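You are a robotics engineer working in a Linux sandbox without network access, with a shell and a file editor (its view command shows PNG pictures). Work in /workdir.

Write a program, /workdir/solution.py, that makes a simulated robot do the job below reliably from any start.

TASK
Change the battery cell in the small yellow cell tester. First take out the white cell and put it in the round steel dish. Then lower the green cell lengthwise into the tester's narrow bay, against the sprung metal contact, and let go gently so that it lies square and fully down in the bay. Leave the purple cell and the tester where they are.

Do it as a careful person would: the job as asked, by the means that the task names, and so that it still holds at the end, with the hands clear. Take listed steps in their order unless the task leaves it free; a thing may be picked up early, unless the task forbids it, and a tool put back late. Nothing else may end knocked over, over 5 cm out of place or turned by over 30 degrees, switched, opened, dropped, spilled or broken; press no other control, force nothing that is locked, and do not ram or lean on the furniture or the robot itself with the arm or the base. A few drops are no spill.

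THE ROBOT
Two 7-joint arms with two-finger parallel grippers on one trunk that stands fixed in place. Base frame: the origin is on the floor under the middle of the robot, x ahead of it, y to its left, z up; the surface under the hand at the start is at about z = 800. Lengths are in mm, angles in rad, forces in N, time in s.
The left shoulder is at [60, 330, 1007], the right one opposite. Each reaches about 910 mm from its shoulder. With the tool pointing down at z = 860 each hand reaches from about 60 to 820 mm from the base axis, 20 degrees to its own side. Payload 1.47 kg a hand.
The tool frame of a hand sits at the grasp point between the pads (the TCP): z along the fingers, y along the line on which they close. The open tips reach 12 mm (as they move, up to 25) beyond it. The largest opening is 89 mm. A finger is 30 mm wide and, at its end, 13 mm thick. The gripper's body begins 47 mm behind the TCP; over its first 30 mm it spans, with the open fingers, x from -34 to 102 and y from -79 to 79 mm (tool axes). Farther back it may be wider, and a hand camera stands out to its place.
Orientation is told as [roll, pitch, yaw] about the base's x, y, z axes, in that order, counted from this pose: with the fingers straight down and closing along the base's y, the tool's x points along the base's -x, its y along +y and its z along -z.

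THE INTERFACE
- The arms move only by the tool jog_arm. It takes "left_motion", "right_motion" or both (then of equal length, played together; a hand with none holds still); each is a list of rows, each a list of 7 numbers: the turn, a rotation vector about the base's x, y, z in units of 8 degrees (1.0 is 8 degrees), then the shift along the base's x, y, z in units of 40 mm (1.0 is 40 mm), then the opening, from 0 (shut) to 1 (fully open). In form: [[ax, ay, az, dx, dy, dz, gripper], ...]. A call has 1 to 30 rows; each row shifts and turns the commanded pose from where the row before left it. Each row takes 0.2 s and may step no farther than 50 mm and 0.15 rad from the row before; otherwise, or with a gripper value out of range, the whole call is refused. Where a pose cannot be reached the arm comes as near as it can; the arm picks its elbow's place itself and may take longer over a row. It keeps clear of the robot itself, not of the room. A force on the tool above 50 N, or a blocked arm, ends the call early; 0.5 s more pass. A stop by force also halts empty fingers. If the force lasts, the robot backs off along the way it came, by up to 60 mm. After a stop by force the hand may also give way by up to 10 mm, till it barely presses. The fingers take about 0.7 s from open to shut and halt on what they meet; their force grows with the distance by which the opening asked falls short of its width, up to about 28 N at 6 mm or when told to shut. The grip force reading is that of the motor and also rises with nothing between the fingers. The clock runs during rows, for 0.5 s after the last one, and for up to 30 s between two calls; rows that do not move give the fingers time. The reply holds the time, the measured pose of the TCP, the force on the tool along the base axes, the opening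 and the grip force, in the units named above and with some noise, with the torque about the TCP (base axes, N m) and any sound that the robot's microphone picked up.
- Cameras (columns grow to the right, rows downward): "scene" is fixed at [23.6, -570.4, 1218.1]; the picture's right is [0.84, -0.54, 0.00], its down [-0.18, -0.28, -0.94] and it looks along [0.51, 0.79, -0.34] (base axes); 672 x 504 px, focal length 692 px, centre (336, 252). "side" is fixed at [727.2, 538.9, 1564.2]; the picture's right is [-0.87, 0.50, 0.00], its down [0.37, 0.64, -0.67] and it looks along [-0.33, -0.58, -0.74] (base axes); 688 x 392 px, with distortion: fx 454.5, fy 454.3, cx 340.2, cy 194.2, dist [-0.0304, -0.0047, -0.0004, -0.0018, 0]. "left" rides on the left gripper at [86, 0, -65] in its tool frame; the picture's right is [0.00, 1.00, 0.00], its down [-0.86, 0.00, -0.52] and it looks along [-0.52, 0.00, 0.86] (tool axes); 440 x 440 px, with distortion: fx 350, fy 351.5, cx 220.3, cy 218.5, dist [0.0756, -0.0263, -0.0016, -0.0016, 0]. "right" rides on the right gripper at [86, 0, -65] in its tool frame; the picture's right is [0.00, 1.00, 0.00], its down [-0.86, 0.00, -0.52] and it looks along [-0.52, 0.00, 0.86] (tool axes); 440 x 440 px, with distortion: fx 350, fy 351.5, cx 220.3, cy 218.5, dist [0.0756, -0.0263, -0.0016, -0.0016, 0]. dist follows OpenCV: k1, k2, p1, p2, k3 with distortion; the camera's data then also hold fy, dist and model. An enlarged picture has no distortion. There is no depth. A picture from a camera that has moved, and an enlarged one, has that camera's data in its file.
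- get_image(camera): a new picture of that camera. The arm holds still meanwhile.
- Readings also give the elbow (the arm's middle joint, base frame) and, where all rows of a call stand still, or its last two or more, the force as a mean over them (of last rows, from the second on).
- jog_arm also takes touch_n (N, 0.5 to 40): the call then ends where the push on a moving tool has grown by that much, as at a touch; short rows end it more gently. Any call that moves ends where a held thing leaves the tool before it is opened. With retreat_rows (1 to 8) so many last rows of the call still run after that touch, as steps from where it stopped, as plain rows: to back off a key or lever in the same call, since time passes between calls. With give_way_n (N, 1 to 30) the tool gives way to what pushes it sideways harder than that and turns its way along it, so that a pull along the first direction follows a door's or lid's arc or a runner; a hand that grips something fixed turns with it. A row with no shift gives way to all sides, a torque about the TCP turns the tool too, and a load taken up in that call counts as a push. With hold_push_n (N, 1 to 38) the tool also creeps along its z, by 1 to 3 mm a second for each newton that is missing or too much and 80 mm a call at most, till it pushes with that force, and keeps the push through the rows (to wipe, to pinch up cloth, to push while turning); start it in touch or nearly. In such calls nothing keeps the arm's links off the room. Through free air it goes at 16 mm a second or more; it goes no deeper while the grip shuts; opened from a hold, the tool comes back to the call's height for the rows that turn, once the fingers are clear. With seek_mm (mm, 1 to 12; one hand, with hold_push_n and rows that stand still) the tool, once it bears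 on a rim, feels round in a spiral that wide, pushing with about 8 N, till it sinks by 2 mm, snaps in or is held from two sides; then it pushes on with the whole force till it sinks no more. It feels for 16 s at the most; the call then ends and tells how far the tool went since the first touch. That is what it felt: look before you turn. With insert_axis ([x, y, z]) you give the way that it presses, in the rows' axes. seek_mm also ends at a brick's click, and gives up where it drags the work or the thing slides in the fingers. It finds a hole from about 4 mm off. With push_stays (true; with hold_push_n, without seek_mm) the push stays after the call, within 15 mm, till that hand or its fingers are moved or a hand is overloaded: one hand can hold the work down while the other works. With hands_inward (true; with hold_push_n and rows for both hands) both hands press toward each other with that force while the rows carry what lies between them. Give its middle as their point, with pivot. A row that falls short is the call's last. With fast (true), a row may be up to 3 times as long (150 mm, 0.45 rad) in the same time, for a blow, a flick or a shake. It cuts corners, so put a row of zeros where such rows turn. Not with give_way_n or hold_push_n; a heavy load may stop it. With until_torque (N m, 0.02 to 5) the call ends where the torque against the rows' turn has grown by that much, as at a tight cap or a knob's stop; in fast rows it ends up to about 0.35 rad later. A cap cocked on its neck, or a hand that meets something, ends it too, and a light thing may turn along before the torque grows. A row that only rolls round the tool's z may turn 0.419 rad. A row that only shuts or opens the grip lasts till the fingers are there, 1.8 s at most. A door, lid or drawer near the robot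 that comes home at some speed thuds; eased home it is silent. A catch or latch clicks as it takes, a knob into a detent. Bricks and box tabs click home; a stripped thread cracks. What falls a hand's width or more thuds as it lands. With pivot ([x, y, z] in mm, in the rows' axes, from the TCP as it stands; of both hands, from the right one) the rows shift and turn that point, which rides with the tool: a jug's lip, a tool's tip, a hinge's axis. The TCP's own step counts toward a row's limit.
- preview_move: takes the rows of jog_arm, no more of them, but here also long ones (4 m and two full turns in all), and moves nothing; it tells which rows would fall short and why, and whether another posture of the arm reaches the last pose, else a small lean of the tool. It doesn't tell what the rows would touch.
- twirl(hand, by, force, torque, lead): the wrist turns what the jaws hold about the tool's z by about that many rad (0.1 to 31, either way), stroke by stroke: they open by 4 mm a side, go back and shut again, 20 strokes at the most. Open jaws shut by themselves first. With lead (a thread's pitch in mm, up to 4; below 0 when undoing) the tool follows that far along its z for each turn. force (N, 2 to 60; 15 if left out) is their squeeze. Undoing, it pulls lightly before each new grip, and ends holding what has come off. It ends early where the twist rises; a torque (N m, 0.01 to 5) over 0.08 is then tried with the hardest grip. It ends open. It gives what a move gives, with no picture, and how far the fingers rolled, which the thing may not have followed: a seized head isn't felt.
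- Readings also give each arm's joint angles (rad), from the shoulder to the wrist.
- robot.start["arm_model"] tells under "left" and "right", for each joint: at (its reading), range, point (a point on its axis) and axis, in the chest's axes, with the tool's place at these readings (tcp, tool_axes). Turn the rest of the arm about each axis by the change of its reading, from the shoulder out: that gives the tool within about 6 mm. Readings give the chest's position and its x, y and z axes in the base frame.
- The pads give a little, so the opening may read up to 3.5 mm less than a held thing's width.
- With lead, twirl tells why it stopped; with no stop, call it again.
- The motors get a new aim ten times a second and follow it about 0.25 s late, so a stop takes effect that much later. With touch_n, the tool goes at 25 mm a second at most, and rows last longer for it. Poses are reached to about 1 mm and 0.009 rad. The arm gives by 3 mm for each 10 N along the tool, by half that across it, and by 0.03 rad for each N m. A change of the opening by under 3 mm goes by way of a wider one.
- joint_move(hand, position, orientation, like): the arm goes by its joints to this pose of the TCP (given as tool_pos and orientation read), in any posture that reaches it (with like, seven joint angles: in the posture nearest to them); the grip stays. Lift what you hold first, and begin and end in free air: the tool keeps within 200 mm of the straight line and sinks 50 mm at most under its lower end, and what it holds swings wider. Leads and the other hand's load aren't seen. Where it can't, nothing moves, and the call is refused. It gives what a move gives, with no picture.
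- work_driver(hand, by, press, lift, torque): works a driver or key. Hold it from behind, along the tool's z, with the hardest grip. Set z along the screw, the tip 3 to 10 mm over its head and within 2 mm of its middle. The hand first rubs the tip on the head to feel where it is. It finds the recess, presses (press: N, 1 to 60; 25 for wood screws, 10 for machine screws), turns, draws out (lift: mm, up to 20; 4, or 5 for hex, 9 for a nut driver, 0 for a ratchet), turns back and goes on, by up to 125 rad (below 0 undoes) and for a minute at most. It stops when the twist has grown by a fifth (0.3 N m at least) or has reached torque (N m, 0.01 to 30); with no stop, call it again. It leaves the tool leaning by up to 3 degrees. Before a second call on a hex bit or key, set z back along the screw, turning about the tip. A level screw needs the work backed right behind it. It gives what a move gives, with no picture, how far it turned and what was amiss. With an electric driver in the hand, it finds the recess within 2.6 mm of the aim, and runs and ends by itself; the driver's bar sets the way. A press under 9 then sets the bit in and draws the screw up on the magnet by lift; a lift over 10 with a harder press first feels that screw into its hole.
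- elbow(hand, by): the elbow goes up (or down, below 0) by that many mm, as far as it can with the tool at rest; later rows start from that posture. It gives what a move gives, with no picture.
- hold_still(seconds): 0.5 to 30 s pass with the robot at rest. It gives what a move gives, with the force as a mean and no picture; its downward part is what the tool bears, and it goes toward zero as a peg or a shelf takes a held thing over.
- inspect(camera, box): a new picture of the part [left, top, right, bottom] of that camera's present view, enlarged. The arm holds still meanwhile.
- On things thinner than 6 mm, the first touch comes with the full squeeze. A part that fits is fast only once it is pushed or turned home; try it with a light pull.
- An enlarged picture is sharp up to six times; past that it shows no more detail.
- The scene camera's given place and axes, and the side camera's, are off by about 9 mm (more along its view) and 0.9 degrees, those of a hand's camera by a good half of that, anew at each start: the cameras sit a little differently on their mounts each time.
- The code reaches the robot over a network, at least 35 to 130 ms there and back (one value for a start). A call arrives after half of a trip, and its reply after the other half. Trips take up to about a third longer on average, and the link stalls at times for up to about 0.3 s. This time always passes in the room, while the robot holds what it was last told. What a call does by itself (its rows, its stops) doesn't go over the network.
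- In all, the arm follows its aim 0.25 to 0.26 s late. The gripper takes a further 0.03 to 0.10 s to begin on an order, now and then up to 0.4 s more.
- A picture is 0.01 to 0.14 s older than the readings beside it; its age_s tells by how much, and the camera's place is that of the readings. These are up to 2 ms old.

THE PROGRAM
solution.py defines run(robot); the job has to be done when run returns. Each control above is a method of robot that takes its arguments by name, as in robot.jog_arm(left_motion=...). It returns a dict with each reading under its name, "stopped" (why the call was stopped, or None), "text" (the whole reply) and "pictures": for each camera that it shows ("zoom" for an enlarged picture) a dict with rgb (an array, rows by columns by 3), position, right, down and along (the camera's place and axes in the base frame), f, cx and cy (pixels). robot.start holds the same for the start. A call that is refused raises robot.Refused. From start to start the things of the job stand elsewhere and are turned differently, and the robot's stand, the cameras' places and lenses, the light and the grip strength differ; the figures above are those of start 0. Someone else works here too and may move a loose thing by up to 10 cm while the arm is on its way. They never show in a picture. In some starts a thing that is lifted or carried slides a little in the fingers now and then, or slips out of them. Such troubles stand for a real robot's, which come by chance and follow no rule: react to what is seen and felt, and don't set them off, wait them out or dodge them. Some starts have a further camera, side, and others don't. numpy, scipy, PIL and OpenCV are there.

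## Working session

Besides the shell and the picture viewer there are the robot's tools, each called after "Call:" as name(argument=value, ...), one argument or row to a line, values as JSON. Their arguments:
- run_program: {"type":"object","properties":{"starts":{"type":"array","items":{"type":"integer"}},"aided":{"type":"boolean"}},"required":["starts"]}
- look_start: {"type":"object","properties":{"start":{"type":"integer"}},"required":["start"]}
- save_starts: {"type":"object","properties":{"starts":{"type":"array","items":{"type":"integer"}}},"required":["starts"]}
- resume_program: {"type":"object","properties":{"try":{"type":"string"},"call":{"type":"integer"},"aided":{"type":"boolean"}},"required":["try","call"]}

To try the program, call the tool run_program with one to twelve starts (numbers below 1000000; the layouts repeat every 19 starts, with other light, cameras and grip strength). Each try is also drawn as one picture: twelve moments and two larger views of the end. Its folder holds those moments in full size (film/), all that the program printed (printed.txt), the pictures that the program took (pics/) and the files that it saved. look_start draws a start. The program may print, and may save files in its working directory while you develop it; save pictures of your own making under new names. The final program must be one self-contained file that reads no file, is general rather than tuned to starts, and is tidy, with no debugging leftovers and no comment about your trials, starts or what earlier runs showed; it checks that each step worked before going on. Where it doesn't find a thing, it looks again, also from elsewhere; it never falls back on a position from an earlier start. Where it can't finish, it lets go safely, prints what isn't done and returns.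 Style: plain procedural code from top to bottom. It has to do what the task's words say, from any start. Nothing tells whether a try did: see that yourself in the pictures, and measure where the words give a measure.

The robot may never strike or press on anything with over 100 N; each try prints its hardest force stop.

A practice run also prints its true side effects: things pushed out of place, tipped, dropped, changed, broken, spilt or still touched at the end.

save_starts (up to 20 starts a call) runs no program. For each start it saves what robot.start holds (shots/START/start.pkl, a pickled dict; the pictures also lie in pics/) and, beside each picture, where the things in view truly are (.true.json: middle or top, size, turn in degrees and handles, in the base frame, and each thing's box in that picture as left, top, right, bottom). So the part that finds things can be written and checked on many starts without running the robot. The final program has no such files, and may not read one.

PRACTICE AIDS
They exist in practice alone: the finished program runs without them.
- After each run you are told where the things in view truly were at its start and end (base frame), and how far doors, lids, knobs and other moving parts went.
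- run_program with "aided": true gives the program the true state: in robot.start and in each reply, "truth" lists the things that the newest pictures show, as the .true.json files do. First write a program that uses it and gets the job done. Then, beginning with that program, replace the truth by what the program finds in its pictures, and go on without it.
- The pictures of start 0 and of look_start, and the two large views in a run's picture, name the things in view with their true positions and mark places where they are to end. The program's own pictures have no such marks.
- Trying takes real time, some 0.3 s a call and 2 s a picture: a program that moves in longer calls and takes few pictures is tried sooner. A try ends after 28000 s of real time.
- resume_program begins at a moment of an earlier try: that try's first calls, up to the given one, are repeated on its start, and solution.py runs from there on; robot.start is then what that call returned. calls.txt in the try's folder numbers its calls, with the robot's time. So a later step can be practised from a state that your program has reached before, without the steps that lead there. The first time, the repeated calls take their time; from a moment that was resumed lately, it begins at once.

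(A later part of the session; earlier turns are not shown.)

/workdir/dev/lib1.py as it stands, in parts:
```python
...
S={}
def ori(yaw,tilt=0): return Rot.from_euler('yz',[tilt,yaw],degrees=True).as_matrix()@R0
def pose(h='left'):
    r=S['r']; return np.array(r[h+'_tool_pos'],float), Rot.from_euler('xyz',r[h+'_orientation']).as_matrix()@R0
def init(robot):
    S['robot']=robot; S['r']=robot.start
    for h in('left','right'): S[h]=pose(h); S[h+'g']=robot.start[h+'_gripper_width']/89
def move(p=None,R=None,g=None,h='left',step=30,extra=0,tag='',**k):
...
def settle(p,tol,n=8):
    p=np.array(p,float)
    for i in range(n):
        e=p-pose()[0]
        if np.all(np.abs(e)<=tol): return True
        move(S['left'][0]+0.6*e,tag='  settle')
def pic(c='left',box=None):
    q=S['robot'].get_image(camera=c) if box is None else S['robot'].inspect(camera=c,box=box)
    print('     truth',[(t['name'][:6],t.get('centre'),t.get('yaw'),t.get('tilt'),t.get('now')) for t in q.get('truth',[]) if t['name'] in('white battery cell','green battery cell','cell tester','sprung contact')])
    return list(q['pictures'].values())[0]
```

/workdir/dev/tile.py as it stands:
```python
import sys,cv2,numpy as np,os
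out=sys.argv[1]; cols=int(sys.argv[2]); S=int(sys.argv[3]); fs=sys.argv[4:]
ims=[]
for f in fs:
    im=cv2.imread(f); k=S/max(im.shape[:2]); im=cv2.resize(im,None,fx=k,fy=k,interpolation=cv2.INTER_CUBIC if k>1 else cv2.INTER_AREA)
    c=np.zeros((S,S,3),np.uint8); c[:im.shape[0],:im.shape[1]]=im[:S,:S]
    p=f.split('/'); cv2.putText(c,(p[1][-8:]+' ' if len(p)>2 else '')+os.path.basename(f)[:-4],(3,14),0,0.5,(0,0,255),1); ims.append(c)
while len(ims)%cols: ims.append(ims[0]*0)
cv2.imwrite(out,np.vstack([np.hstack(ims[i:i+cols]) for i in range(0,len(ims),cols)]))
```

Call:
resume_program(
  try="005_start0",
  call=36,
  aided=true,
)

```text
start 0: the program ran to its end; ended at 88 s after 50 calls; force stops 0; side effects: none; picture: runs/006_start0/film.png
truly, at the start (base frame, mm): white battery cell middle [689.0, 171.0, 823.0], turned -90.0 degrees; dish top [360.0, -51.0, 814.0], turned 128.0 degrees; green battery cell middle [570.0, 121.0, 807.0], turned -24.0 degrees; tester bay top [669.0, 171.0, 816.0], turned -90.0 degrees; kitchen scale tare button middle [514.0, 385.0, 819.0], slid to -0.0 (shut 0.0, open 2.0); steel parts dish middle [360.0, -51.0, 821.0], turned 128.0 degrees; grey resin ball cup middle [620.0, 270.0, 806.0], turned -90.0 degrees; kitchen scale middle [600.0, 440.0, 809.0], turned -90.0 degrees; sprung contact middle [669.0, 195.0, 824.0], slid to -0.0 (shut 0.0, open 5.0); cell tester key middle [638.0, 142.0, 818.0], slid to -0.0 (shut 0.0, open 2.0); cell tester middle [660.0, 170.0, 814.0], turned -90.0 degrees; white resin ball cup middle [700.0, 280.0, 806.0], turned -90.0 degrees; lab beaker middle [710.0, -95.0, 847.0], turned -90.0 degrees; purple battery cell middle [659.0, 50.0, 807.0], turned -90.0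 degrees; curing time dial middle [772.0, 315.0, 826.0], turned to 0.0 degrees (shut 0.0, open 180.0)
truly, at the end (base frame, mm): white battery cell middle [360.0, -51.0, 821.0], turned -90.0 degrees; dish top [360.0, -51.0, 814.0], turned 128.0 degrees; green battery cell middle [671.0, 171.0, 830.0], turned -90.0 degrees; tester bay top [670.0, 174.0, 816.0], turned -90.0 degrees; grey resin ball cup middle [620.0, 270.0, 806.0], turned -90.0 degrees; sprung contact middle [670.0, 199.0, 824.0], slid to 0.9 (shut 0.0, open 5.0); cell tester key middle [639.0, 145.0, 818.0], slid to -0.0 (shut 0.0, open 2.0); cell tester middle [661.0, 173.0, 814.0], turned -90.0 degrees; kitchen scale tare button middle [514.0, 385.0, 819.0], slid to -0.0 (shut 0.0, open 2.0); white resin ball cup middle [700.0, 280.0, 806.0], turned -90.0 degrees; kitchen scale middle [600.0, 440.0, 809.0], turned -90.0 degrees; curing time dial middle [772.0, 315.0, 826.0], turned to 0.0 degrees (shut 0.0, open 180.0); purple battery cell middle [659.0, 50.0, 807.0], turned -90.0 degrees; curing box start key middle [778.0, 370.0, 825.0], slid to -0.0 (shut 0.0, open 2.0); curing box lid middle [863.0, 370.0, 975.0], turned to -0.0 degrees (shut 0.0, open 100.0); ultrasonic bath start key middle [818.0, 40.0, 867.0], slid to -0.0 (shut 0.0, open 2.0)
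truly, parts that move: kitchen scale tare button slides from 0 (shut) to 2 (open) mm: -0 at the start, -0 to -0 on the way, -0 at the end; sprung contact slides from 0 (shut) to 5 (open) mm: -0 at the start, -0 to 1 on the way, 0.9 at the end; cell tester key slides from 0 (shut) to 2 (open) mm: -0 at the start, -0 to -0 on the way, -0 at the end; curing time dial turns from 0 (shut) to 180 (open) degrees: 0 at the start, 0 to 0 on the way, 0 at the end; ultrasonic bath start key slides from 0 (shut) to 2 (open) mm: -0 at the start, -0 to -0 on the way, -0 at the end; curing box start key slides from 0 (shut) to 2 (open) mm: -0 at the start, -0 to -0 on the way, -0 at the end; curing box lid turns from 0 (shut) to 100 (open) degrees: -0 at the start, -0 to -0 on the way, -0 at the end
 w 14.1 28.2 F [-0.07, 0.45, 2.17] [-0.05, 0.0, 0.05]  72.1
 [669.2 171.2 850. ] err [0.1 0.9 3.2] [-10.  -0.   2.] w 14.1 27.6 F [0.66, -0.52, 3.41] [-0.12, 0.01, 0.0]  73.5
 [669.2 171.2 849. ] err [0.2 0.8 4.2] [-10.  -0.   2.] w 14.1 27.9 F [-0.44, 1.26, 5.28] [-0.07, 0.05, 0.0]  74.8
 [669.2 171.2 848. ] err [0.3 0.8 5.1] [-14.  -0.   0.] w 14.1 27.7 F [-0.65, -0.28, 6.25] [-0.19, 0.02, -0.01]  76.2
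     truth [('white ', [360.0, -51.0, 821.0], -90.0, 9, None), ('green ', [670.0, 171.0, 830.0], -90.0, 40, None), ('sprung', [669.0, 199.0, 824.0], None, None, 1.0), ('cell t', [660.0, 173.0, 814.0], -89.0, 0, None)]
 [669.2 171.2 847. ] err [0.3 0.7 6.2] [-7. -5.  2.] w 14.1 27.7 F [-0.7, 1.01, 7.62] [-0.2, 0.06, 0.05]  77.7
 [669.2 171.2 846. ] err [0.7 0.9 7. ] [-9. -3.  0.] w 14.1 27.8 F [-1.85, 0.49, 8.92] [-0.18, 0.03, -0.02]  79.0
 [669.2 171.2 845. ] err [1.1 0.9 7.9] [-10.  -3.   0.] w 14.1 27.9 F [-2.59, 0.69, 10.27] [-0.22, 0.09, 0.01]  80.4
 [669.2 171.2 844. ] err [1.4 0.6 9. ] [-10.  -5.   1.] w 14.1 28.2 F [-2.53, 1.02, 11.48] [-0.23, 0.08, -0.02]  81.8
     truth [('white ', [360.0, -51.0, 821.0], -90.0, 9, None), ('green ', [671.0, 171.0, 830.0], -90.0, 40, None), ('sprung', [670.0, 199.0, 824.0], None, None, 1.0), ('cell t', [661.0, 173.0, 814.0], -90.0, 0, None)]
     truth [('white ', [360.0, -51.0, 821.0], -90.0, 9, None), ('green ', [671.0, 171.0, 830.0], -90.0, 40, None), ('sprung', [670.0, 199.0, 824.0], None, None, 1.0), ('cell t', [661.0, 173.0, 814.0], -90.0, 0, None)]
     truth [('white ', [360.0, -51.0, 821.0], -90.0, 9, None), ('green ', [671.0, 171.0, 830.0], -90.0, 40, None), ('sprung', [670.0, 199.0, 824.0], None, None, 1.0), ('cell t', [661.0, 173.0, 814.0], -90.0, 0, None)]
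 [669.2 171.2 844. ] err [1.4 0.7 9.1] [-12.  -5.   1.] w 22.3 0.0 F [0.06, 0.1, 0.21] [-0.02, 0.0, 0.0]  84.0
 [669.2 170.2 900. ] err [0.  1.5 1.2] [-7.  1.  1.] w 22.3 0.2 F [0.4, 0.0, -0.1] [0.01, 0.0, 0.02]  86.2
     truth [('white ', [360.0, -51.0, 821.0], -90.0, 9, None), ('green ', [671.0, 171.0, 830.0], -90.0, 40, None), ('sprung', [670.0, 199.0, 824.0], None, None, 0.9), ('cell t', [661.0, 173.0, 814.0], -90.0, 0, None)]
 [560. 250. 950.] err [0.4 0.5 1.5] [-7. -0.  1.] w 22.3 0.0 F [-0.2, 0.0, 0.0] [0.02, -0.01, 0.04]  88.0
     truth [('white ', [360.0, -51.0, 821.0], -90.0, 9, None), ('green ', [671.0, 171.0, 830.0], -90.0, 40, None), ('sprung', [670.0, 199.0, 824.0], None, None, 0.9), ('cell t', [661.0, 173.0, 814.0], -90.0, 0, None)]
```

```bash
cd /workdir; cut -c1-230 runs/006_start0/printed.txt | head -48;  python3 dev/tile.py pics/t.png 4 490 $(ls runs/006_start0/pics/*zoom.png | tail -16 )
```

```text
 [587. 191. 900.] err [-1.7 -0.4 -0.6] [-3. -3.  2.] w 34.2 0.0 F [-0.1, -0.5, -0.4] [0.06, -0.03, -0.06]  39.8
     truth [('white ', [360.0, -51.0, 821.0], -90.0, 9, None), ('green ', [587.0, 191.0, 807.0], -24.0, 39, None), ('sprung', [669.0, 195.0, 824.0], None, None, -0.0), ('cell t', [660.0, 170.0, 814.0], -90.0, 0, None)]
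 [587.  191.  830.2] err [0.1 0.7 0.4] [-2. -4.  3.] w 34.2 0.0 F [0.0, -0.6, -0.3] [0.02, -0.02, 0.03]  41.8
  settle [586.9 190.6 829.7] err [-0.4 -0.2  1. ] [-2. -4.  3.] w 34.2 0.0 F [0.7, -0.5, -0.6] [0.0, 0.01, -0.02]  42.6
  settle [587.2 190.9 829.2] err [-0.2  0.5  0.5] [-2. -4.  3.] w 34.2 0.0 F [-0.4, -0.7, -0.1] [0.02, 0.02, 0.0]  43.4
     truth [('white ', [360.0, -51.0, 821.0], -90.0, 9, None), ('green ', [587.0, 191.0, 807.0], -24.0, 39, None), ('cell t', [660.0, 170.0, 814.0], -90.0, 0, None), ('sprung', [669.0, 195.0, 824.0], None, None, -0.0)]
 [587.2 190.9 829.2] err [-0.2  0.5  0.5] [-2. -4.  3.] w 14.1 27.6 F [-0.01, 0.12, -0.05] [-0.04, 0.01, -0.01]  45.0
     truth [('white ', [360.0, -51.0, 821.0], -90.0, 9, None), ('green ', [588.0, 191.0, 807.0], -24.0, 40, None), ('cell t', [660.0, 170.0, 814.0], -90.0, 0, None), ('sprung', [669.0, 195.0, 824.0], None, None, -0.0)]
 [587. 191. 880.] err [0.5 1.1 0.9] [-2. -4.  2.] w 14.1 27.7 F [0.7, 0.1, -0.4] [0.01, -0.01, -0.04]  47.1
 [669.2 170.2 880. ] err [0.4 2.  1.3] [-7.  4.  8.] w 14.1 27.6 F [0.0, 0.6, -0.5] [0.01, 0.0, -0.01]  49.5
     truth [('white ', [360.0, -51.0, 821.0], -90.0, 9, None), ('green ', [669.0, 171.0, 858.0], -90.0, 40, None), ('sprung', [669.0, 195.0, 824.0], None, None, -0.0), ('cell t', [660.0, 170.0, 814.0], -90.0, 0, None)]
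     truth [('white ', [360.0, -51.0, 821.0], -90.0, 9, None), ('green ', [669.0, 171.0, 859.0], -90.0, 40, None), ('sprung', [669.0, 195.0, 824.0], None, None, -0.0), ('cell t', [660.0, 170.0, 814.0], -90.0, 0, None)]
 [669.2 170.2 866. ] err [0.3 0.9 0. ] [-7.  4. -1.] w 14.1 28.1 F [0.2, -0.5, -0.8] [0.0, 0.0, -0.03]  51.0
     truth [('white ', [360.0, -51.0, 821.0], -90.0, 9, None), ('green ', [669.0, 170.0, 843.0], -90.0, 40, None), ('sprung', [669.0, 195.0, 824.0], None, None, -0.0), ('cell t', [660.0, 170.0, 814.0], -90.0, 0, None)]
     truth [('white ', [360.0, -51.0, 821.0], -90.0, 9, None), ('green ', [669.0, 170.0, 844.0], -90.0, 40, None), ('sprung', [669.0, 195.0, 824.0], None, None, -0.0), ('cell t', [660.0, 170.0, 814.0], -90.0, 0, None)]
 [669.2 170.2 865. ] err [0.4 1.  1.3] [-7.  4. -1.] w 14.1 27.6 F [0.08, 0.0, -0.37] [-0.02, 0.01, -0.02]  52.5
 [669.2 170.2 864. ] err [0.2 1.  1.2] [-7.  4. -1.] w 14.1 27.9 F [0.12, 0.02, 0.01] [-0.01, 0.0, 0.01]  53.9
     truth [('white ', [360.0, -51.0, 821.0], -90.0, 9, None), ('green ', [669.0, 170.0, 843.0], -90.0, 40, None), ('sprung', [669.0, 195.0, 824.0], None, None, -0.0), ('cell t', [660.0, 170.0, 814.0], -90.0, 0, None)]
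 [669.2 170.2 863. ] err [0.3 1.  1.2] [-7.  4. -1.] w 14.1 28.0 F [-0.23, -0.08, -0.29] [0.02, -0.03, -0.03]  55.4
 [669.2 170.2 862. ] err [0.7 0.9 1.2] [-7.  4. -1.] w 14.1 27.9 F [-0.4, 0.55, -0.11] [-0.01, -0.02, 0.0]  56.7
 [669.2 170.2 861. ] err [0.3 0.2 1.1] [-7.  4. -1.] w 14.1 28.2 F [-0.37, 0.05, -0.03] [0.02, 0.0, -0.03]  58.1
 [669.2 170.2 860. ] err [0.6 1.1 0.7] [-7.  4. -1.] w 14.1 28.1 F [-0.08, 0.35, -0.22] [-0.03, 0.01, 0.04]  59.5
     truth [('white ', [360.0, -51.0, 821.0], -90.0, 9, None), ('green ', [670.0, 170.0, 838.0], -90.0, 40, None), ('sprung', [669.0, 195.0, 824.0], None, None, -0.0), ('cell t', [660.0, 170.0, 814.0], -90.0, 0, None)]
 [669.2 170.2 859. ] err [0.7 0.8 0.9] [-7.  4. -1.] w 14.1 27.9 F [-0.05, -0.08, 0.21] [0.0, -0.04, -0.01]  61.0
 [669.2 170.2 858. ] err [0.5 0.7 0.9] [-7.  4. -1.] w 14.1 28.4 F [0.23, -0.42, 0.25] [0.0, 0.01, 0.04]  62.3
 [669.2 170.5 857. ] err [0.5 0.2 0.7] [-7.  4. -1.] w 14.1 28.3 F [-0.08, -0.54, 0.21] [-0.01, 0.01, 0.01]  63.7
 [669.2 170.9 856. ] err [0.4 0.  1. ] [-7.  4. -1.] w 14.1 27.8 F [0.54, -0.08, 0.02] [-0.01, -0.02, 0.03]  65.1
     truth [('white ', [360.0, -51.0, 821.0], -90.0, 9, None), ('green ', [670.0, 170.0, 834.0], -90.0, 40, None), ('sprung', [669.0, 197.0, 824.0], None, None, -0.0), ('cell t', [660.0, 171.0, 814.0], -90.0, 0, None)]
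 [669.2 171.2 855. ] err [0.1 0.9 1.7] [-7.  4. -1.] w 14.1 27.6 F [-0.16, -0.3, 0.24] [-0.02, 0.0, -0.02]  66.5
 [669.2 171.2 854. ] err [0.3 1.1 1.8] [-7.  4. -1.] w 14.1 27.7 F [0.15, -0.05, 1.16] [0.01, -0.01, 0.01]  67.9
 [669.2 171.2 853. ] err [0.4 0.9 2.3] [-7.  4. -1.] w 14.1 28.2 F [0.09, -0.1, 1.61] [0.03, -0.01, -0.01]  69.3
 [669.2 171.2 852. ] err [0.  0.8 1.4] [-9.  4. -1.] w 14.1 28.4 F [-0.18, 0.3, 0.78] [0.0, 0.04, -0.03]  70.7
     truth [('white ', [360.0, -51.0, 821.0], -90.0, 9, None), ('green ', [669.0, 172.0, 831.0], -90.0, 40, None), ('sprung', [669.0, 199.0, 824.0], None, None, 1.0), ('cell t', [660.0, 173.0, 814.0], -89.0, 0, None)]
 [669.2 171.2 851. ] err [0.2 0.8 2.3] [-9.  2.  1.] w 14.1 28.2 F [-0.07, 0.45, 2.17] [-0.05, 0.0, 0.05]  72.1
 [669.2 171.2 850. ] err [0.1 0.9 3.2] [-10.  -0.   2.] w 14.1 27.6 F [0.66, -0.52, 3.41] [-0.12, 0.01, 0.0]  73.5
 [669.2 171.2 849. ] err [0.2 0.8 4.2] [-10.  -0.   2.] w 14.1 27.9 F [-0.44, 1.26, 5.28] [-0.07, 0.05, 0.0]  74.8
 [669.2 171.2 848. ] err [0.3 0.8 5.1] [-14.  -0.   0.] w 14.1 27.7 F [-0.65, -0.28, 6.25] [-0.19, 0.02, -0.01]  76.2
     truth [('white ', [360.0, -51.0, 821.0], -90.0, 9, None), ('green ', [670.0, 171.0, 830.0], -90.0, 40, None), ('sprung', [669.0, 199.0, 824.0], None, None, 1.0), ('cell t', [660.0, 173.0, 814.0], -89.0, 0, None)]
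 [669.2 171.2 847. ] err [0.3 0.7 6.2] [-7. -5.  2.] w 14.1 27.7 F [-0.7, 1.01, 7.62] [-0.2, 0.06, 0.05]  77.7
 [669.2 171.2 846. ] err [0.7 0.9 7. ] [-9. -3.  0.] w 14.1 27.8 F [-1.85, 0.49, 8.92] [-0.18, 0.03, -0.02]  79.0
 [669.2 171.2 845. ] err [1.1 0.9 7.9] [-10.  -3.   0.] w 14.1 27.9 F [-2.59, 0.69, 10.27] [-0.22, 0.09, 0.01]  80.4
 [669.2 171.2 844. ] err [1.4 0.6 9. ] [-10.  -5.   1.] w 14.1 28.2 F [-2.53, 1.02, 11.48] [-0.23, 0.08, -0.02]  81.8
     truth [('white ', [360.0, -51.0, 821.0], -90.0, 9, None), ('green ', [671.0, 171.0, 830.0], -90.0, 40, None), ('sprung', [670.0, 199.0, 824.0], None, None, 1.0), ('cell t', [661.0, 173.0, 814.0], -90.0, 0, None)]
     truth [('white ', [360.0, -51.0, 821.0], -90.0, 9, None), ('green ', [671.0, 171.0, 830.0], -90.0, 40, None), ('sprung', [670.0, 199.0, 824.0], None, None, 1.0), ('cell t', [661.0, 173.0, 814.0], -90.0, 0, None)]
     truth [('white ', [360.0, -51.0, 821.0], -90.0, 9, None), ('green ', [671.0, 171.0, 830.0], -90.0, 40, None), ('sprung', [670.0, 199.0, 824.0], None, None, 1.0), ('cell t', [661.0, 173.0, 814.0], -90.0, 0, None)]
 [669.2 171.2 844. ] err [1.4 0.7 9.1] [-12.  -5.   1.] w 22.3 0.0 F [0.06, 0.1, 0.21] [-0.02, 0.0, 0.0]  84.0
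 [669.2 170.2 900. ] err [0.  1.5 1.2] [-7.  1.  1.] w 22.3 0.2 F [0.4, 0.0, -0.1] [0.01, 0.0, 0.02]  86.2
     truth [('white ', [360.0, -51.0, 821.0], -90.0, 9, None), ('green ', [671.0, 171.0, 830.0], -90.0, 40, None), ('sprung', [670.0, 199.0, 824.0], None, None, 0.9), ('cell t', [661.0, 173.0, 814.0], -90.0, 0, None)]
```

View /workdir/pics/t.png

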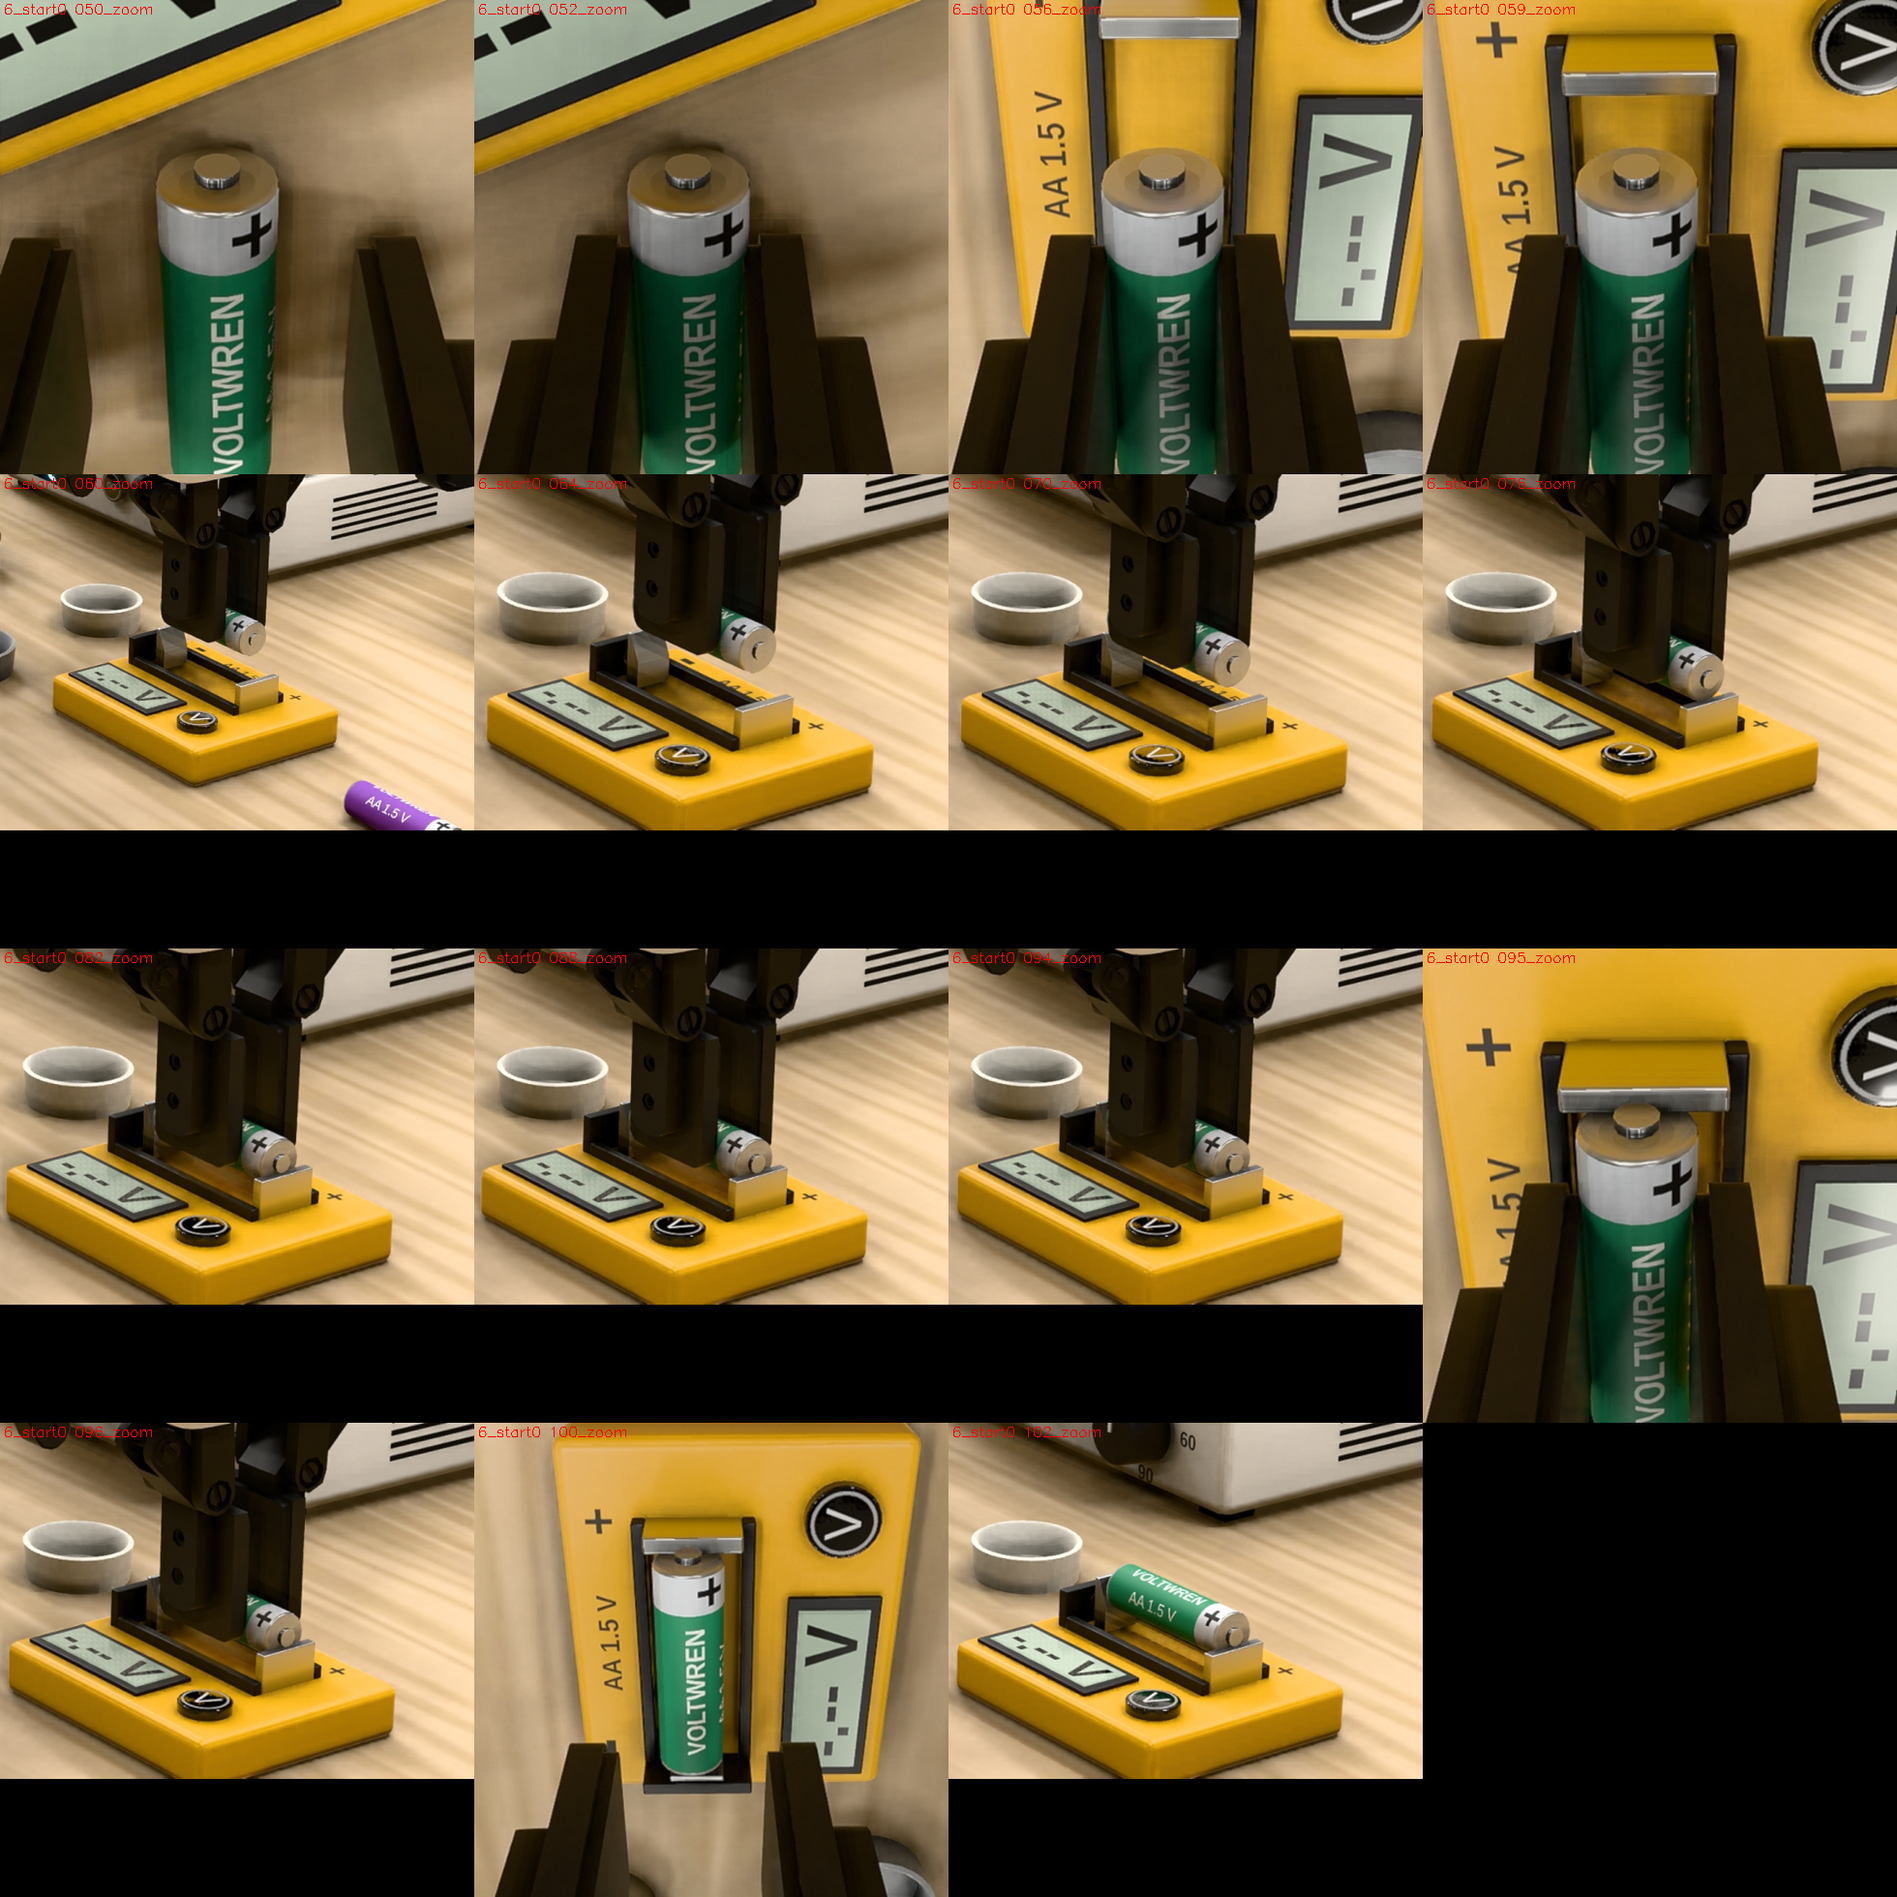

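```bash
cd /workdir; cat dev/lib1.py > solution.py; cat >> solution.py <<'E'
def run(robot):
    init(robot)
    move([587.5,191,900],ori(156),34)
    move([587.5,191,830.2],step=12,extra=1)
    settle([587.5,191,829.8],[1,1,.35])
    move(g=0,extra=2)
    b=pose()[0][2]-807.1; a=-0.7
    move([587,191,880],step=8)
    def at(gap,hn,th):
        R=ori(90,-th)
        return np.array([669.2,144.3+gap,hn])-R@np.array([a+25.2,0,b]),R
    move(*at(3,860,18),extra=1)
    e=pose()[0]-S['left'][0]; S['left']=(S['left'][0]+0.7*e,S['left'][1])
    pic('left',[110,170,330,390])
    for k,(gap,hn,th) in enumerate([(3.5,840,18),(3.5,826,18),(1.5,826,18),(0,826,18),(-0.4,826,16),(-0.8,825.8,14),(-1.2,825.5,12),(-1.2,825.3,10),(-1,825.1,8),(-.8,825,6),(-.5,824.8,4),(-.2,824.6,2),(0,824.5,0),(0,823.5,0),(0,822.5,0),(0,821.5,0),(0,820.5,0)]):
        r=move(*at(gap,hn,th),step=3,extra=3,tag=str((gap,hn,th)))
        pic('scene',[385,260,470,330]) if k%2==1 else pic('left',[110,170,330,390])
        if abs(r['left_ft_force'][2])>8: break
    move(pose()[0],extra=2)
    move(g=20,extra=3)
    move([669.2,170.2,900],step=8); pic('left',[110,110,330,330])
    move([560,250,950]); pic('scene',[385,260,470,330])
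E
```

```text
(no output)
```

Call:
resume_program(
  try="005_start0",
  call=36,
  aided=true,
)

```text
start 0: the program ran to its end; ended at 88 s after 54 calls; force stops 0; side effects: none; picture: runs/007_start0/film.png
truly, at the start (base frame, mm): white battery cell middle [689.0, 171.0, 823.0], turned -90.0 degrees; dish top [360.0, -51.0, 814.0], turned 128.0 degrees; green battery cell middle [570.0, 121.0, 807.0], turned -24.0 degrees; tester bay top [669.0, 171.0, 816.0], turned -90.0 degrees; kitchen scale tare button middle [514.0, 385.0, 819.0], slid to -0.0 (shut 0.0, open 2.0); steel parts dish middle [360.0, -51.0, 821.0], turned 128.0 degrees; grey resin ball cup middle [620.0, 270.0, 806.0], turned -90.0 degrees; kitchen scale middle [600.0, 440.0, 809.0], turned -90.0 degrees; sprung contact middle [669.0, 195.0, 824.0], slid to -0.0 (shut 0.0, open 5.0); cell tester key middle [638.0, 142.0, 818.0], slid to -0.0 (shut 0.0, open 2.0); cell tester middle [660.0, 170.0, 814.0], turned -90.0 degrees; white resin ball cup middle [700.0, 280.0, 806.0], turned -90.0 degrees; lab beaker middle [710.0, -95.0, 847.0], turned -90.0 degrees; purple battery cell middle [659.0, 50.0, 807.0], turned -90.0 degrees; curing time dial middle [772.0, 315.0, 826.0], turned to 0.0 degrees (shut 0.0, open 180.0)
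truly, at the end (base frame, mm): white battery cell middle [360.0, -51.0, 821.0], turned -90.0 degrees; dish top [360.0, -51.0, 814.0], turned 128.0 degrees; green battery cell middle [669.0, 169.0, 823.0], turned -90.0 degrees; tester bay top [669.0, 171.0, 816.0], turned -90.0 degrees; grey resin ball cup middle [620.0, 270.0, 806.0], turned -90.0 degrees; sprung contact middle [669.0, 197.0, 824.0], slid to 2.4 (shut 0.0, open 5.0); cell tester key middle [638.0, 141.0, 818.0], slid to -0.0 (shut 0.0, open 2.0); kitchen scale tare button middle [514.0, 385.0, 819.0], slid to -0.0 (shut 0.0, open 2.0); cell tester middle [660.0, 169.0, 814.0], turned -90.0 degrees; white resin ball cup middle [700.0, 280.0, 806.0], turned -90.0 degrees; kitchen scale middle [600.0, 440.0, 809.0], turned -90.0 degrees; curing time dial middle [772.0, 315.0, 826.0], turned to 0.0 degrees (shut 0.0, open 180.0); purple battery cell middle [659.0, 50.0, 807.0], turned -90.0 degrees; curing box start key middle [778.0, 370.0, 825.0], slid to -0.0 (shut 0.0, open 2.0); curing box lid middle [863.0, 370.0, 975.0], turned to -0.0 degrees (shut 0.0, open 100.0); ultrasonic bath start key middle [818.0, 40.0, 867.0], slid to -0.0 (shut 0.0, open 2.0)
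truly, parts that move: kitchen scale tare button slides from 0 (shut) to 2 (open) mm: -0 at the start, -0 to -0 on the way, -0 at the end; sprung contact slides from 0 (shut) to 5 (open) mm: -0 at the start, -0 to 3.1 on the way, 2.4 at the end; cell tester key slides from 0 (shut) to 2 (open) mm: -0 at the start, -0 to -0 on the way, -0 at the end; curing time dial turns from 0 (shut) to 180 (open) degrees: 0 at the start, 0 to 0 on the way, 0 at the end; ultrasonic bath start key slides from 0 (shut) to 2 (open) mm: -0 at the start, -0 to -0 on the way, -0 at the end; curing box lid turns from 0 (shut) to 100 (open) degrees: -0 at the start, -0 to -0 on the way, -0 at the end; curing box start key slides from 0 (shut) to 2 (open) mm: -0 at the start, -0 to -0 on the way, -0 at the end
2, -0.03]  75.2
     truth [('white ', [360.0, -51.0, 821.0], -90.0, 9, None), ('green ', [669.0, 169.0, 825.0], -90.0, 40, None), ('sprung', [669.0, 197.0, 824.0], None, None, 2.5), ('cell t', [660.0, 169.0, 814.0], -90.0, 0, None)]
(0, 823.5, 0) [669.2 168.8 846.5] err [-0.8  0.9  0.7] [-4. -4.  3.] w 13.8 28.0 F [-0.13, 0.24, 0.13] [0.0, 0.02, -0.01]  76.6
     truth [('white ', [360.0, -51.0, 821.0], -90.0, 9, None), ('green ', [668.0, 169.0, 824.0], -90.0, 40, None), ('sprung', [669.0, 196.0, 824.0], None, None, 1.5), ('cell t', [660.0, 169.0, 814.0], -90.0, 0, None)]
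(0, 822.5, 0) [669.2 168.8 845.5] err [-0.3  0.9  0.7] [-4. -5.  3.] w 13.8 28.0 F [-0.03, 0.17, 1.9] [0.0, 0.03, 0.01]  78.1
     truth [('white ', [360.0, -51.0, 821.0], -90.0, 9, None), ('green ', [669.0, 169.0, 823.0], -90.0, 40, None), ('sprung', [669.0, 197.0, 824.0], None, None, 2.5), ('cell t', [660.0, 169.0, 814.0], -90.0, 0, None)]
(0, 821.5, 0) [669.2 168.8 844.5] err [-0.3  0.9  1.7] [-4. -5.  3.] w 13.8 27.8 F [0.48, 0.18, 2.79] [0.0, -0.03, -0.03]  79.5
     truth [('white ', [360.0, -51.0, 821.0], -90.0, 9, None), ('green ', [669.0, 169.0, 823.0], -90.0, 40, None), ('sprung', [669.0, 197.0, 824.0], None, None, 2.5), ('cell t', [660.0, 169.0, 814.0], -90.0, 0, None)]
(0, 820.5, 0) [669.2 168.8 843.5] err [-0.3  0.9  2.6] [-4. -4.  3.] w 13.8 27.5 F [-0.52, 0.1, 3.82] [-0.01, 0.0, 0.01]  81.0
     truth [('white ', [360.0, -51.0, 821.0], -90.0, 9, None), ('green ', [669.0, 169.0, 823.0], -90.0, 40, None), ('sprung', [669.0, 197.0, 824.0], None, None, 2.5), ('cell t', [660.0, 169.0, 814.0], -90.0, 0, None)]
 [668.9 169.7 846.1] err [-0.1 -0.1  0.1] [-4. -4.  3.] w 13.8 28.2 F [0.02, 0.14, 1.25] [0.0, 0.0, 0.03]  82.2
 [668.9 169.7 846.1] err [-0.1 -0.1  0.1] [-4. -4.  3.] w 20.0 0.0 F [-0.05, 0.0, 0.06] [0.02, -0.01, 0.04]  83.8
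 [669.2 170.2 900. ] err [-0.5  0.7  0.6] [-4. -4.  3.] w 20.0 0.1 F [0.2, 0.3, 0.6] [-0.02, 0.01, -0.02]  85.8
     truth [('white ', [360.0, -51.0, 821.0], -90.0, 9, None), ('green ', [669.0, 169.0, 823.0], -90.0, 40, None), ('sprung', [669.0, 197.0, 824.0], None, None, 2.4), ('cell t', [660.0, 169.0, 814.0], -90.0, 0, None)]
 [560. 250. 950.] err [-1.2  1.4  0. ] [-5. -5.  1.] w 20.0 0.0 F [-0.3, -0.4, -0.2] [0.03, 0.03, -0.04]  87.4
     truth [('white ', [360.0, -51.0, 821.0], -90.0, 9, None), ('green ', [669.0, 169.0, 823.0], -90.0, 40, None), ('sprung', [669.0, 197.0, 824.0], None, None, 2.4), ('cell t', [660.0, 169.0, 814.0], -90.0, 0, None)]
```

```bash
cd /workdir; sed -e "s/truth.*('green '/  ('green '/" runs/007_start0/printed.txt | cut -c1-200;  python3 dev/tile.py pics/t.png 5 390 $(ls runs/007_start0/pics/*zoom.png | tail -20 )
```

```text
 [587.5 191.  900. ] err [-1.7 -0.3 -0.8] [-3. -3.  2.] w 34.2 0.0 F [-0.1, -0.5, -0.4] [0.06, -0.03, -0.06]  39.8
 [587.5 191.  830.2] err [0.2 0.5 0.3] [-2. -4.  3.] w 34.2 0.0 F [0.8, 0.2, 0.2] [0.0, 0.02, 0.0]  41.8
  settle [587.4 190.7 829.8] err [ 0.1 -0.5  0.6] [-2. -4.  3.] w 34.2 0.1 F [0.7, -0.1, 0.4] [-0.01, -0.04, -0.01]  42.5
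  settle [587.4 191.2 829.4] err [-0.2  0.4  0.9] [-2. -4.  3.] w 34.2 0.0 F [-0.3, 1.1, 0.4] [-0.01, 0.01, 0.01]  43.3
  settle [587.6 190.8 829.1] err [0.8 0.2 0.2] [-2. -4.  3.] w 34.2 0.1 F [-0.3, 0.1, -0.1] [0.04, 0.01, 0.02]  44.1
  settle [587.  190.8 829.4] err [ 0.5  0.8 -0. ] [-2. -4.  3.] w 34.2 0.1 F [-0.2, -0.9, 0.2] [-0.01, 0.02, -0.02]  44.8
  settle [587.  190.5 829.7] err [-0.   0.3  0.9] [-2. -4.  3.] w 34.2 0.0 F [0.1, -0.2, 0.2] [-0.01, -0.04, -0.01]  45.6
  settle [587.3 190.6 829.2] err [ 0.5 -0.4 -0.1] [-2. -4.  3.] w 34.2 0.0 F [0.5, -0.3, 0.0] [0.02, 0.0, 0.01]  46.4
  settle [587.1 191.1 829.6] err [0.7 0.4 0.8] [-2. -5.  3.] w 34.2 0.0 F [-0.5, 0.7, 0.8] [0.01, 0.0, 0.01]  47.2
  settle [587.  190.8 829.2] err [0.7 0.8 1. ] [-2. -4.  3.] w 34.2 0.1 F [0.4, 0.6, 0.0] [0.02, 0.01, -0.01]  47.9
 [587.  190.8 829.2] err [0.7 0.8 0.9] [-2. -4.  3.] w 13.8 27.7 F [0.08, 0.03, -0.11] [-0.02, 0.01, -0.02]  49.5
 [587. 191. 880.] err [0.2 0.5 0.6] [-2. -4.  2.] w 13.8 27.9 F [-0.2, -0.3, -0.9] [-0.04, -0.03, 0.01]  51.5
 [669.2 163.5 889.4] err [-0.1 -0.6  0.8] [-7. -2.  3.] w 13.8 28.0 F [-0.5, -0.2, -0.3] [0.01, 0.0, 0.02]  54.1
       ('green ', [669.0, 170.0, 868.0], -90.0, 43, None), ('sprung', [669.0, 195.0, 824.0], None, None, -0.0), ('cell t', [660.0, 170.0, 814.0], -90.0, 0, None)]
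(3.5, 840, 18) [669.2 164.  869.4] err [-1.2  0.2  0.8] [-7. -2.  5.] w 13.8 27.6 F [0.12, -0.29, -0.67] [0.07, 0.02, -0.01]  56.7
       ('green ', [668.0, 171.0, 848.0], -90.0, 43, None), ('sprung', [669.0, 195.0, 824.0], None, None, -0.0), ('cell t', [660.0, 170.0, 814.0], -90.0, 0, None)]
(3.5, 826, 18) [669.2 164.  855.4] err [-0.2  0.   0.2] [-7. -2.  5.] w 13.8 28.1 F [0.03, -0.29, -0.08] [0.02, -0.02, -0.03]  59.0
       ('green ', [669.0, 171.0, 834.0], -90.0, 43, None), ('sprung', [669.0, 195.0, 824.0], None, None, -0.0), ('cell t', [660.0, 170.0, 814.0], -90.0, 0, None)]
(1.5, 826, 18) [669.2 162.  855.4] err [0.  0.5 0.3] [-7. -2.  5.] w 13.8 27.6 F [0.07, 0.29, -0.13] [-0.02, 0.0, -0.01]  60.5
       ('green ', [669.0, 169.0, 834.0], -90.0, 43, None), ('sprung', [669.0, 195.0, 824.0], None, None, -0.0), ('cell t', [660.0, 170.0, 814.0], -90.0, 0, None)]
(0, 826, 18) [669.2 160.5 855.4] err [0.1 0.6 0.3] [-7. -2.  5.] w 13.8 27.9 F [0.22, 0.59, -0.06] [-0.03, 0.01, 0.02]  61.9
       ('green ', [669.0, 168.0, 834.0], -90.0, 43, None), ('sprung', [669.0, 194.0, 824.0], None, None, -0.0), ('cell t', [660.0, 169.0, 814.0], -90.0, 0, None)]
(-0.4, 826, 16) [669.2 161.1 854.9] err [0.4 0.2 0.1] [-4. -2.  5.] w 13.8 27.8 F [0.15, -0.12, -0.13] [0.01, 0.02, -0.02]  63.4
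       ('green ', [670.0, 167.0, 832.0], -90.0, 43, None), ('sprung', [669.0, 193.0, 824.0], None, None, -0.0), ('cell t', [660.0, 168.0, 814.0], -90.0, 0, None)]
(-0.8, 825.8, 14) [669.2 161.7 854. ] err [ 0.4 -0.   0.9] [-0. -2.  5.] w 13.8 27.8 F [0.44, 0.24, -0.4] [-0.01, 0.06, 0.03]  64.8
       ('green ', [670.0, 167.0, 832.0], -90.0, 42, None), ('sprung', [670.0, 193.0, 824.0], None, None, -0.0), ('cell t', [660.0, 167.0, 814.0], -91.0, 0, None)]
(-1.2, 825.5, 12) [669.2 162.3 853.1] err [0.3 0.6 1.6] [-0. -0.  3.] w 13.8 27.7 F [0.19, 0.46, 1.41] [0.04, -0.03, 0.0]  66.3
       ('green ', [670.0, 167.0, 832.0], -90.0, 41, None), ('sprung', [669.0, 193.0, 824.0], None, None, 0.4), ('cell t', [660.0, 168.0, 814.0], -90.0, 0, None)]
(-1.2, 825.3, 10) [669.2 163.2 852.2] err [ 0.  -0.2  1.5] [-4. -2.  3.] w 13.8 27.9 F [0.2, 0.48, 1.88] [0.03, 0.03, 0.01]  67.7
       ('green ', [669.0, 167.0, 831.0], -90.0, 41, None), ('sprung', [669.0, 194.0, 824.0], None, None, 1.5), ('cell t', [660.0, 167.0, 814.0], -90.0, 0, None)]
(-1, 825.1, 8) [669.2 164.4 851.3] err [-0.3  0.3  1.1] [-1. -2.  4.] w 13.8 27.3 F [0.56, -0.04, 1.29] [0.0, -0.06, 0.02]  69.2
       ('green ', [669.0, 168.0, 829.0], -90.0, 41, None), ('sprung', [669.0, 196.0, 824.0], None, None, 2.8), ('cell t', [660.0, 168.0, 814.0], -90.0, 0, None)]
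(-0.8, 825, 6) [669.2 165.5 850.4] err [0.1 0.2 1.2] [-3. -4.  3.] w 13.8 27.5 F [-0.22, -0.45, 1.37] [-0.01, 0.0, 0.0]  70.6
       ('green ', [669.0, 168.0, 828.0], -90.0, 41, None), ('sprung', [670.0, 196.0, 824.0], None, None, 3.1), ('cell t', [661.0, 168.0, 814.0], -90.0, 0, None)]
(-0.5, 824.8, 4) [669.2 166.6 849.5] err [-0.6  1.1  0.9] [-4.  1.  3.] w 13.8 28.1 F [-0.27, -0.19, 0.17] [0.01, -0.02, -0.02]  72.1
       ('green ', [669.0, 169.0, 827.0], -90.0, 40, None), ('sprung', [669.0, 197.0, 824.0], None, None, 3.0), ('cell t', [660.0, 169.0, 814.0], -90.0, 0, None)]
(-0.2, 824.6, 2) [669.2 167.8 848.4] err [-0.7  0.7  1.1] [-2. -0.  3.] w 13.8 27.9 F [0.35, 0.09, 0.35] [-0.06, 0.01, -0.04]  73.5
       ('green ', [669.0, 169.0, 826.0], -90.0, 40, None), ('sprung', [669.0, 197.0, 824.0], None, None, 2.8), ('cell t', [660.0, 169.0, 814.0], -90.0, 0, None)]
(0, 824.5, 0) [669.2 168.8 847.5] err [-0.5  0.8  0.8] [-5. -4.  3.] w 13.8 28.1 F [0.75, -0.03, 0.78] [-0.02, -0.02, -0.03]  75.2
       ('green ', [669.0, 169.0, 825.0], -90.0, 40, None), ('sprung', [669.0, 197.0, 824.0], None, None, 2.5), ('cell t', [660.0, 169.0, 814.0], -90.0, 0, None)]
(0, 823.5, 0) [669.2 168.8 846.5] err [-0.8  0.9  0.7] [-4. -4.  3.] w 13.8 28.0 F [-0.13, 0.24, 0.13] [0.0, 0.02, -0.01]  76.6
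       ('green ', [668.0, 169.0, 824.0], -90.0, 40, None), ('sprung', [669.0, 196.0, 824.0], None, None, 1.5), ('cell t', [660.0, 169.0, 814.0], -90.0, 0, None)]
(0, 822.5, 0) [669.2 168.8 845.5] err [-0.3  0.9  0.7] [-4. -5.  3.] w 13.8 28.0 F [-0.03, 0.17, 1.9] [0.0, 0.03, 0.01]  78.1
       ('green ', [669.0, 169.0, 823.0], -90.0, 40, None), ('sprung', [669.0, 197.0, 824.0], None, None, 2.5), ('cell t', [660.0, 169.0, 814.0], -90.0, 0, None)]
(0, 821.5, 0) [669.2 168.8 844.5] err [-0.3  0.9  1.7] [-4. -5.  3.] w 13.8 27.8 F [0.48, 0.18, 2.79] [0.0, -0.03, -0.03]  79.5
       ('green ', [669.0, 169.0, 823.0], -90.0, 40, None), ('sprung', [669.0, 197.0, 824.0], None, None, 2.5), ('cell t', [660.0, 169.0, 814.0], -90.0, 0, None)]
(0, 820.5, 0) [669.2 168.8 843.5] err [-0.3  0.9  2.6] [-4. -4.  3.] w 13.8 27.5 F [-0.52, 0.1, 3.82] [-0.01, 0.0, 0.01]  81.0
       ('green ', [669.0, 169.0, 823.0], -90.0, 40, None), ('sprung', [669.0, 197.0, 824.0], None, None, 2.5), ('cell t', [660.0, 169.0, 814.0], -90.0, 0, None)]
 [668.9 169.7 846.1] err [-0.1 -0.1  0.1] [-4. -4.  3.] w 13.8 28.2 F [0.02, 0.14, 1.25] [0.0, 0.0, 0.03]  82.2
 [668.9 169.7 846.1] err [-0.1 -0.1  0.1] [-4. -4.  3.] w 20.0 0.0 F [-0.05, 0.0, 0.06] [0.02, -0.01, 0.04]  83.8
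 [669.2 170.2 900. ] err [-0.5  0.7  0.6] [-4. -4.  3.] w 20.0 0.1 F [0.2, 0.3, 0.6] [-0.02, 0.01, -0.02]  85.8
       ('green ', [669.0, 169.0, 823.0], -90.0, 40, None), ('sprung', [669.0, 197.0, 824.0], None, None, 2.4), ('cell t', [660.0, 169.0, 814.0], -90.0, 0, None)]
 [560. 250. 950.] err [-1.2  1.4  0. ] [-5. -5.  1.] w 20.0 0.0 F [-0.3, -0.4, -0.2] [0.03, 0.03, -0.04]  87.4
       ('green ', [669.0, 169.0, 823.0], -90.0, 40, None), ('sprung', [669.0, 197.0, 824.0], None, None, 2.4), ('cell t', [660.0, 169.0, 814.0], -90.0, 0, None)]
```

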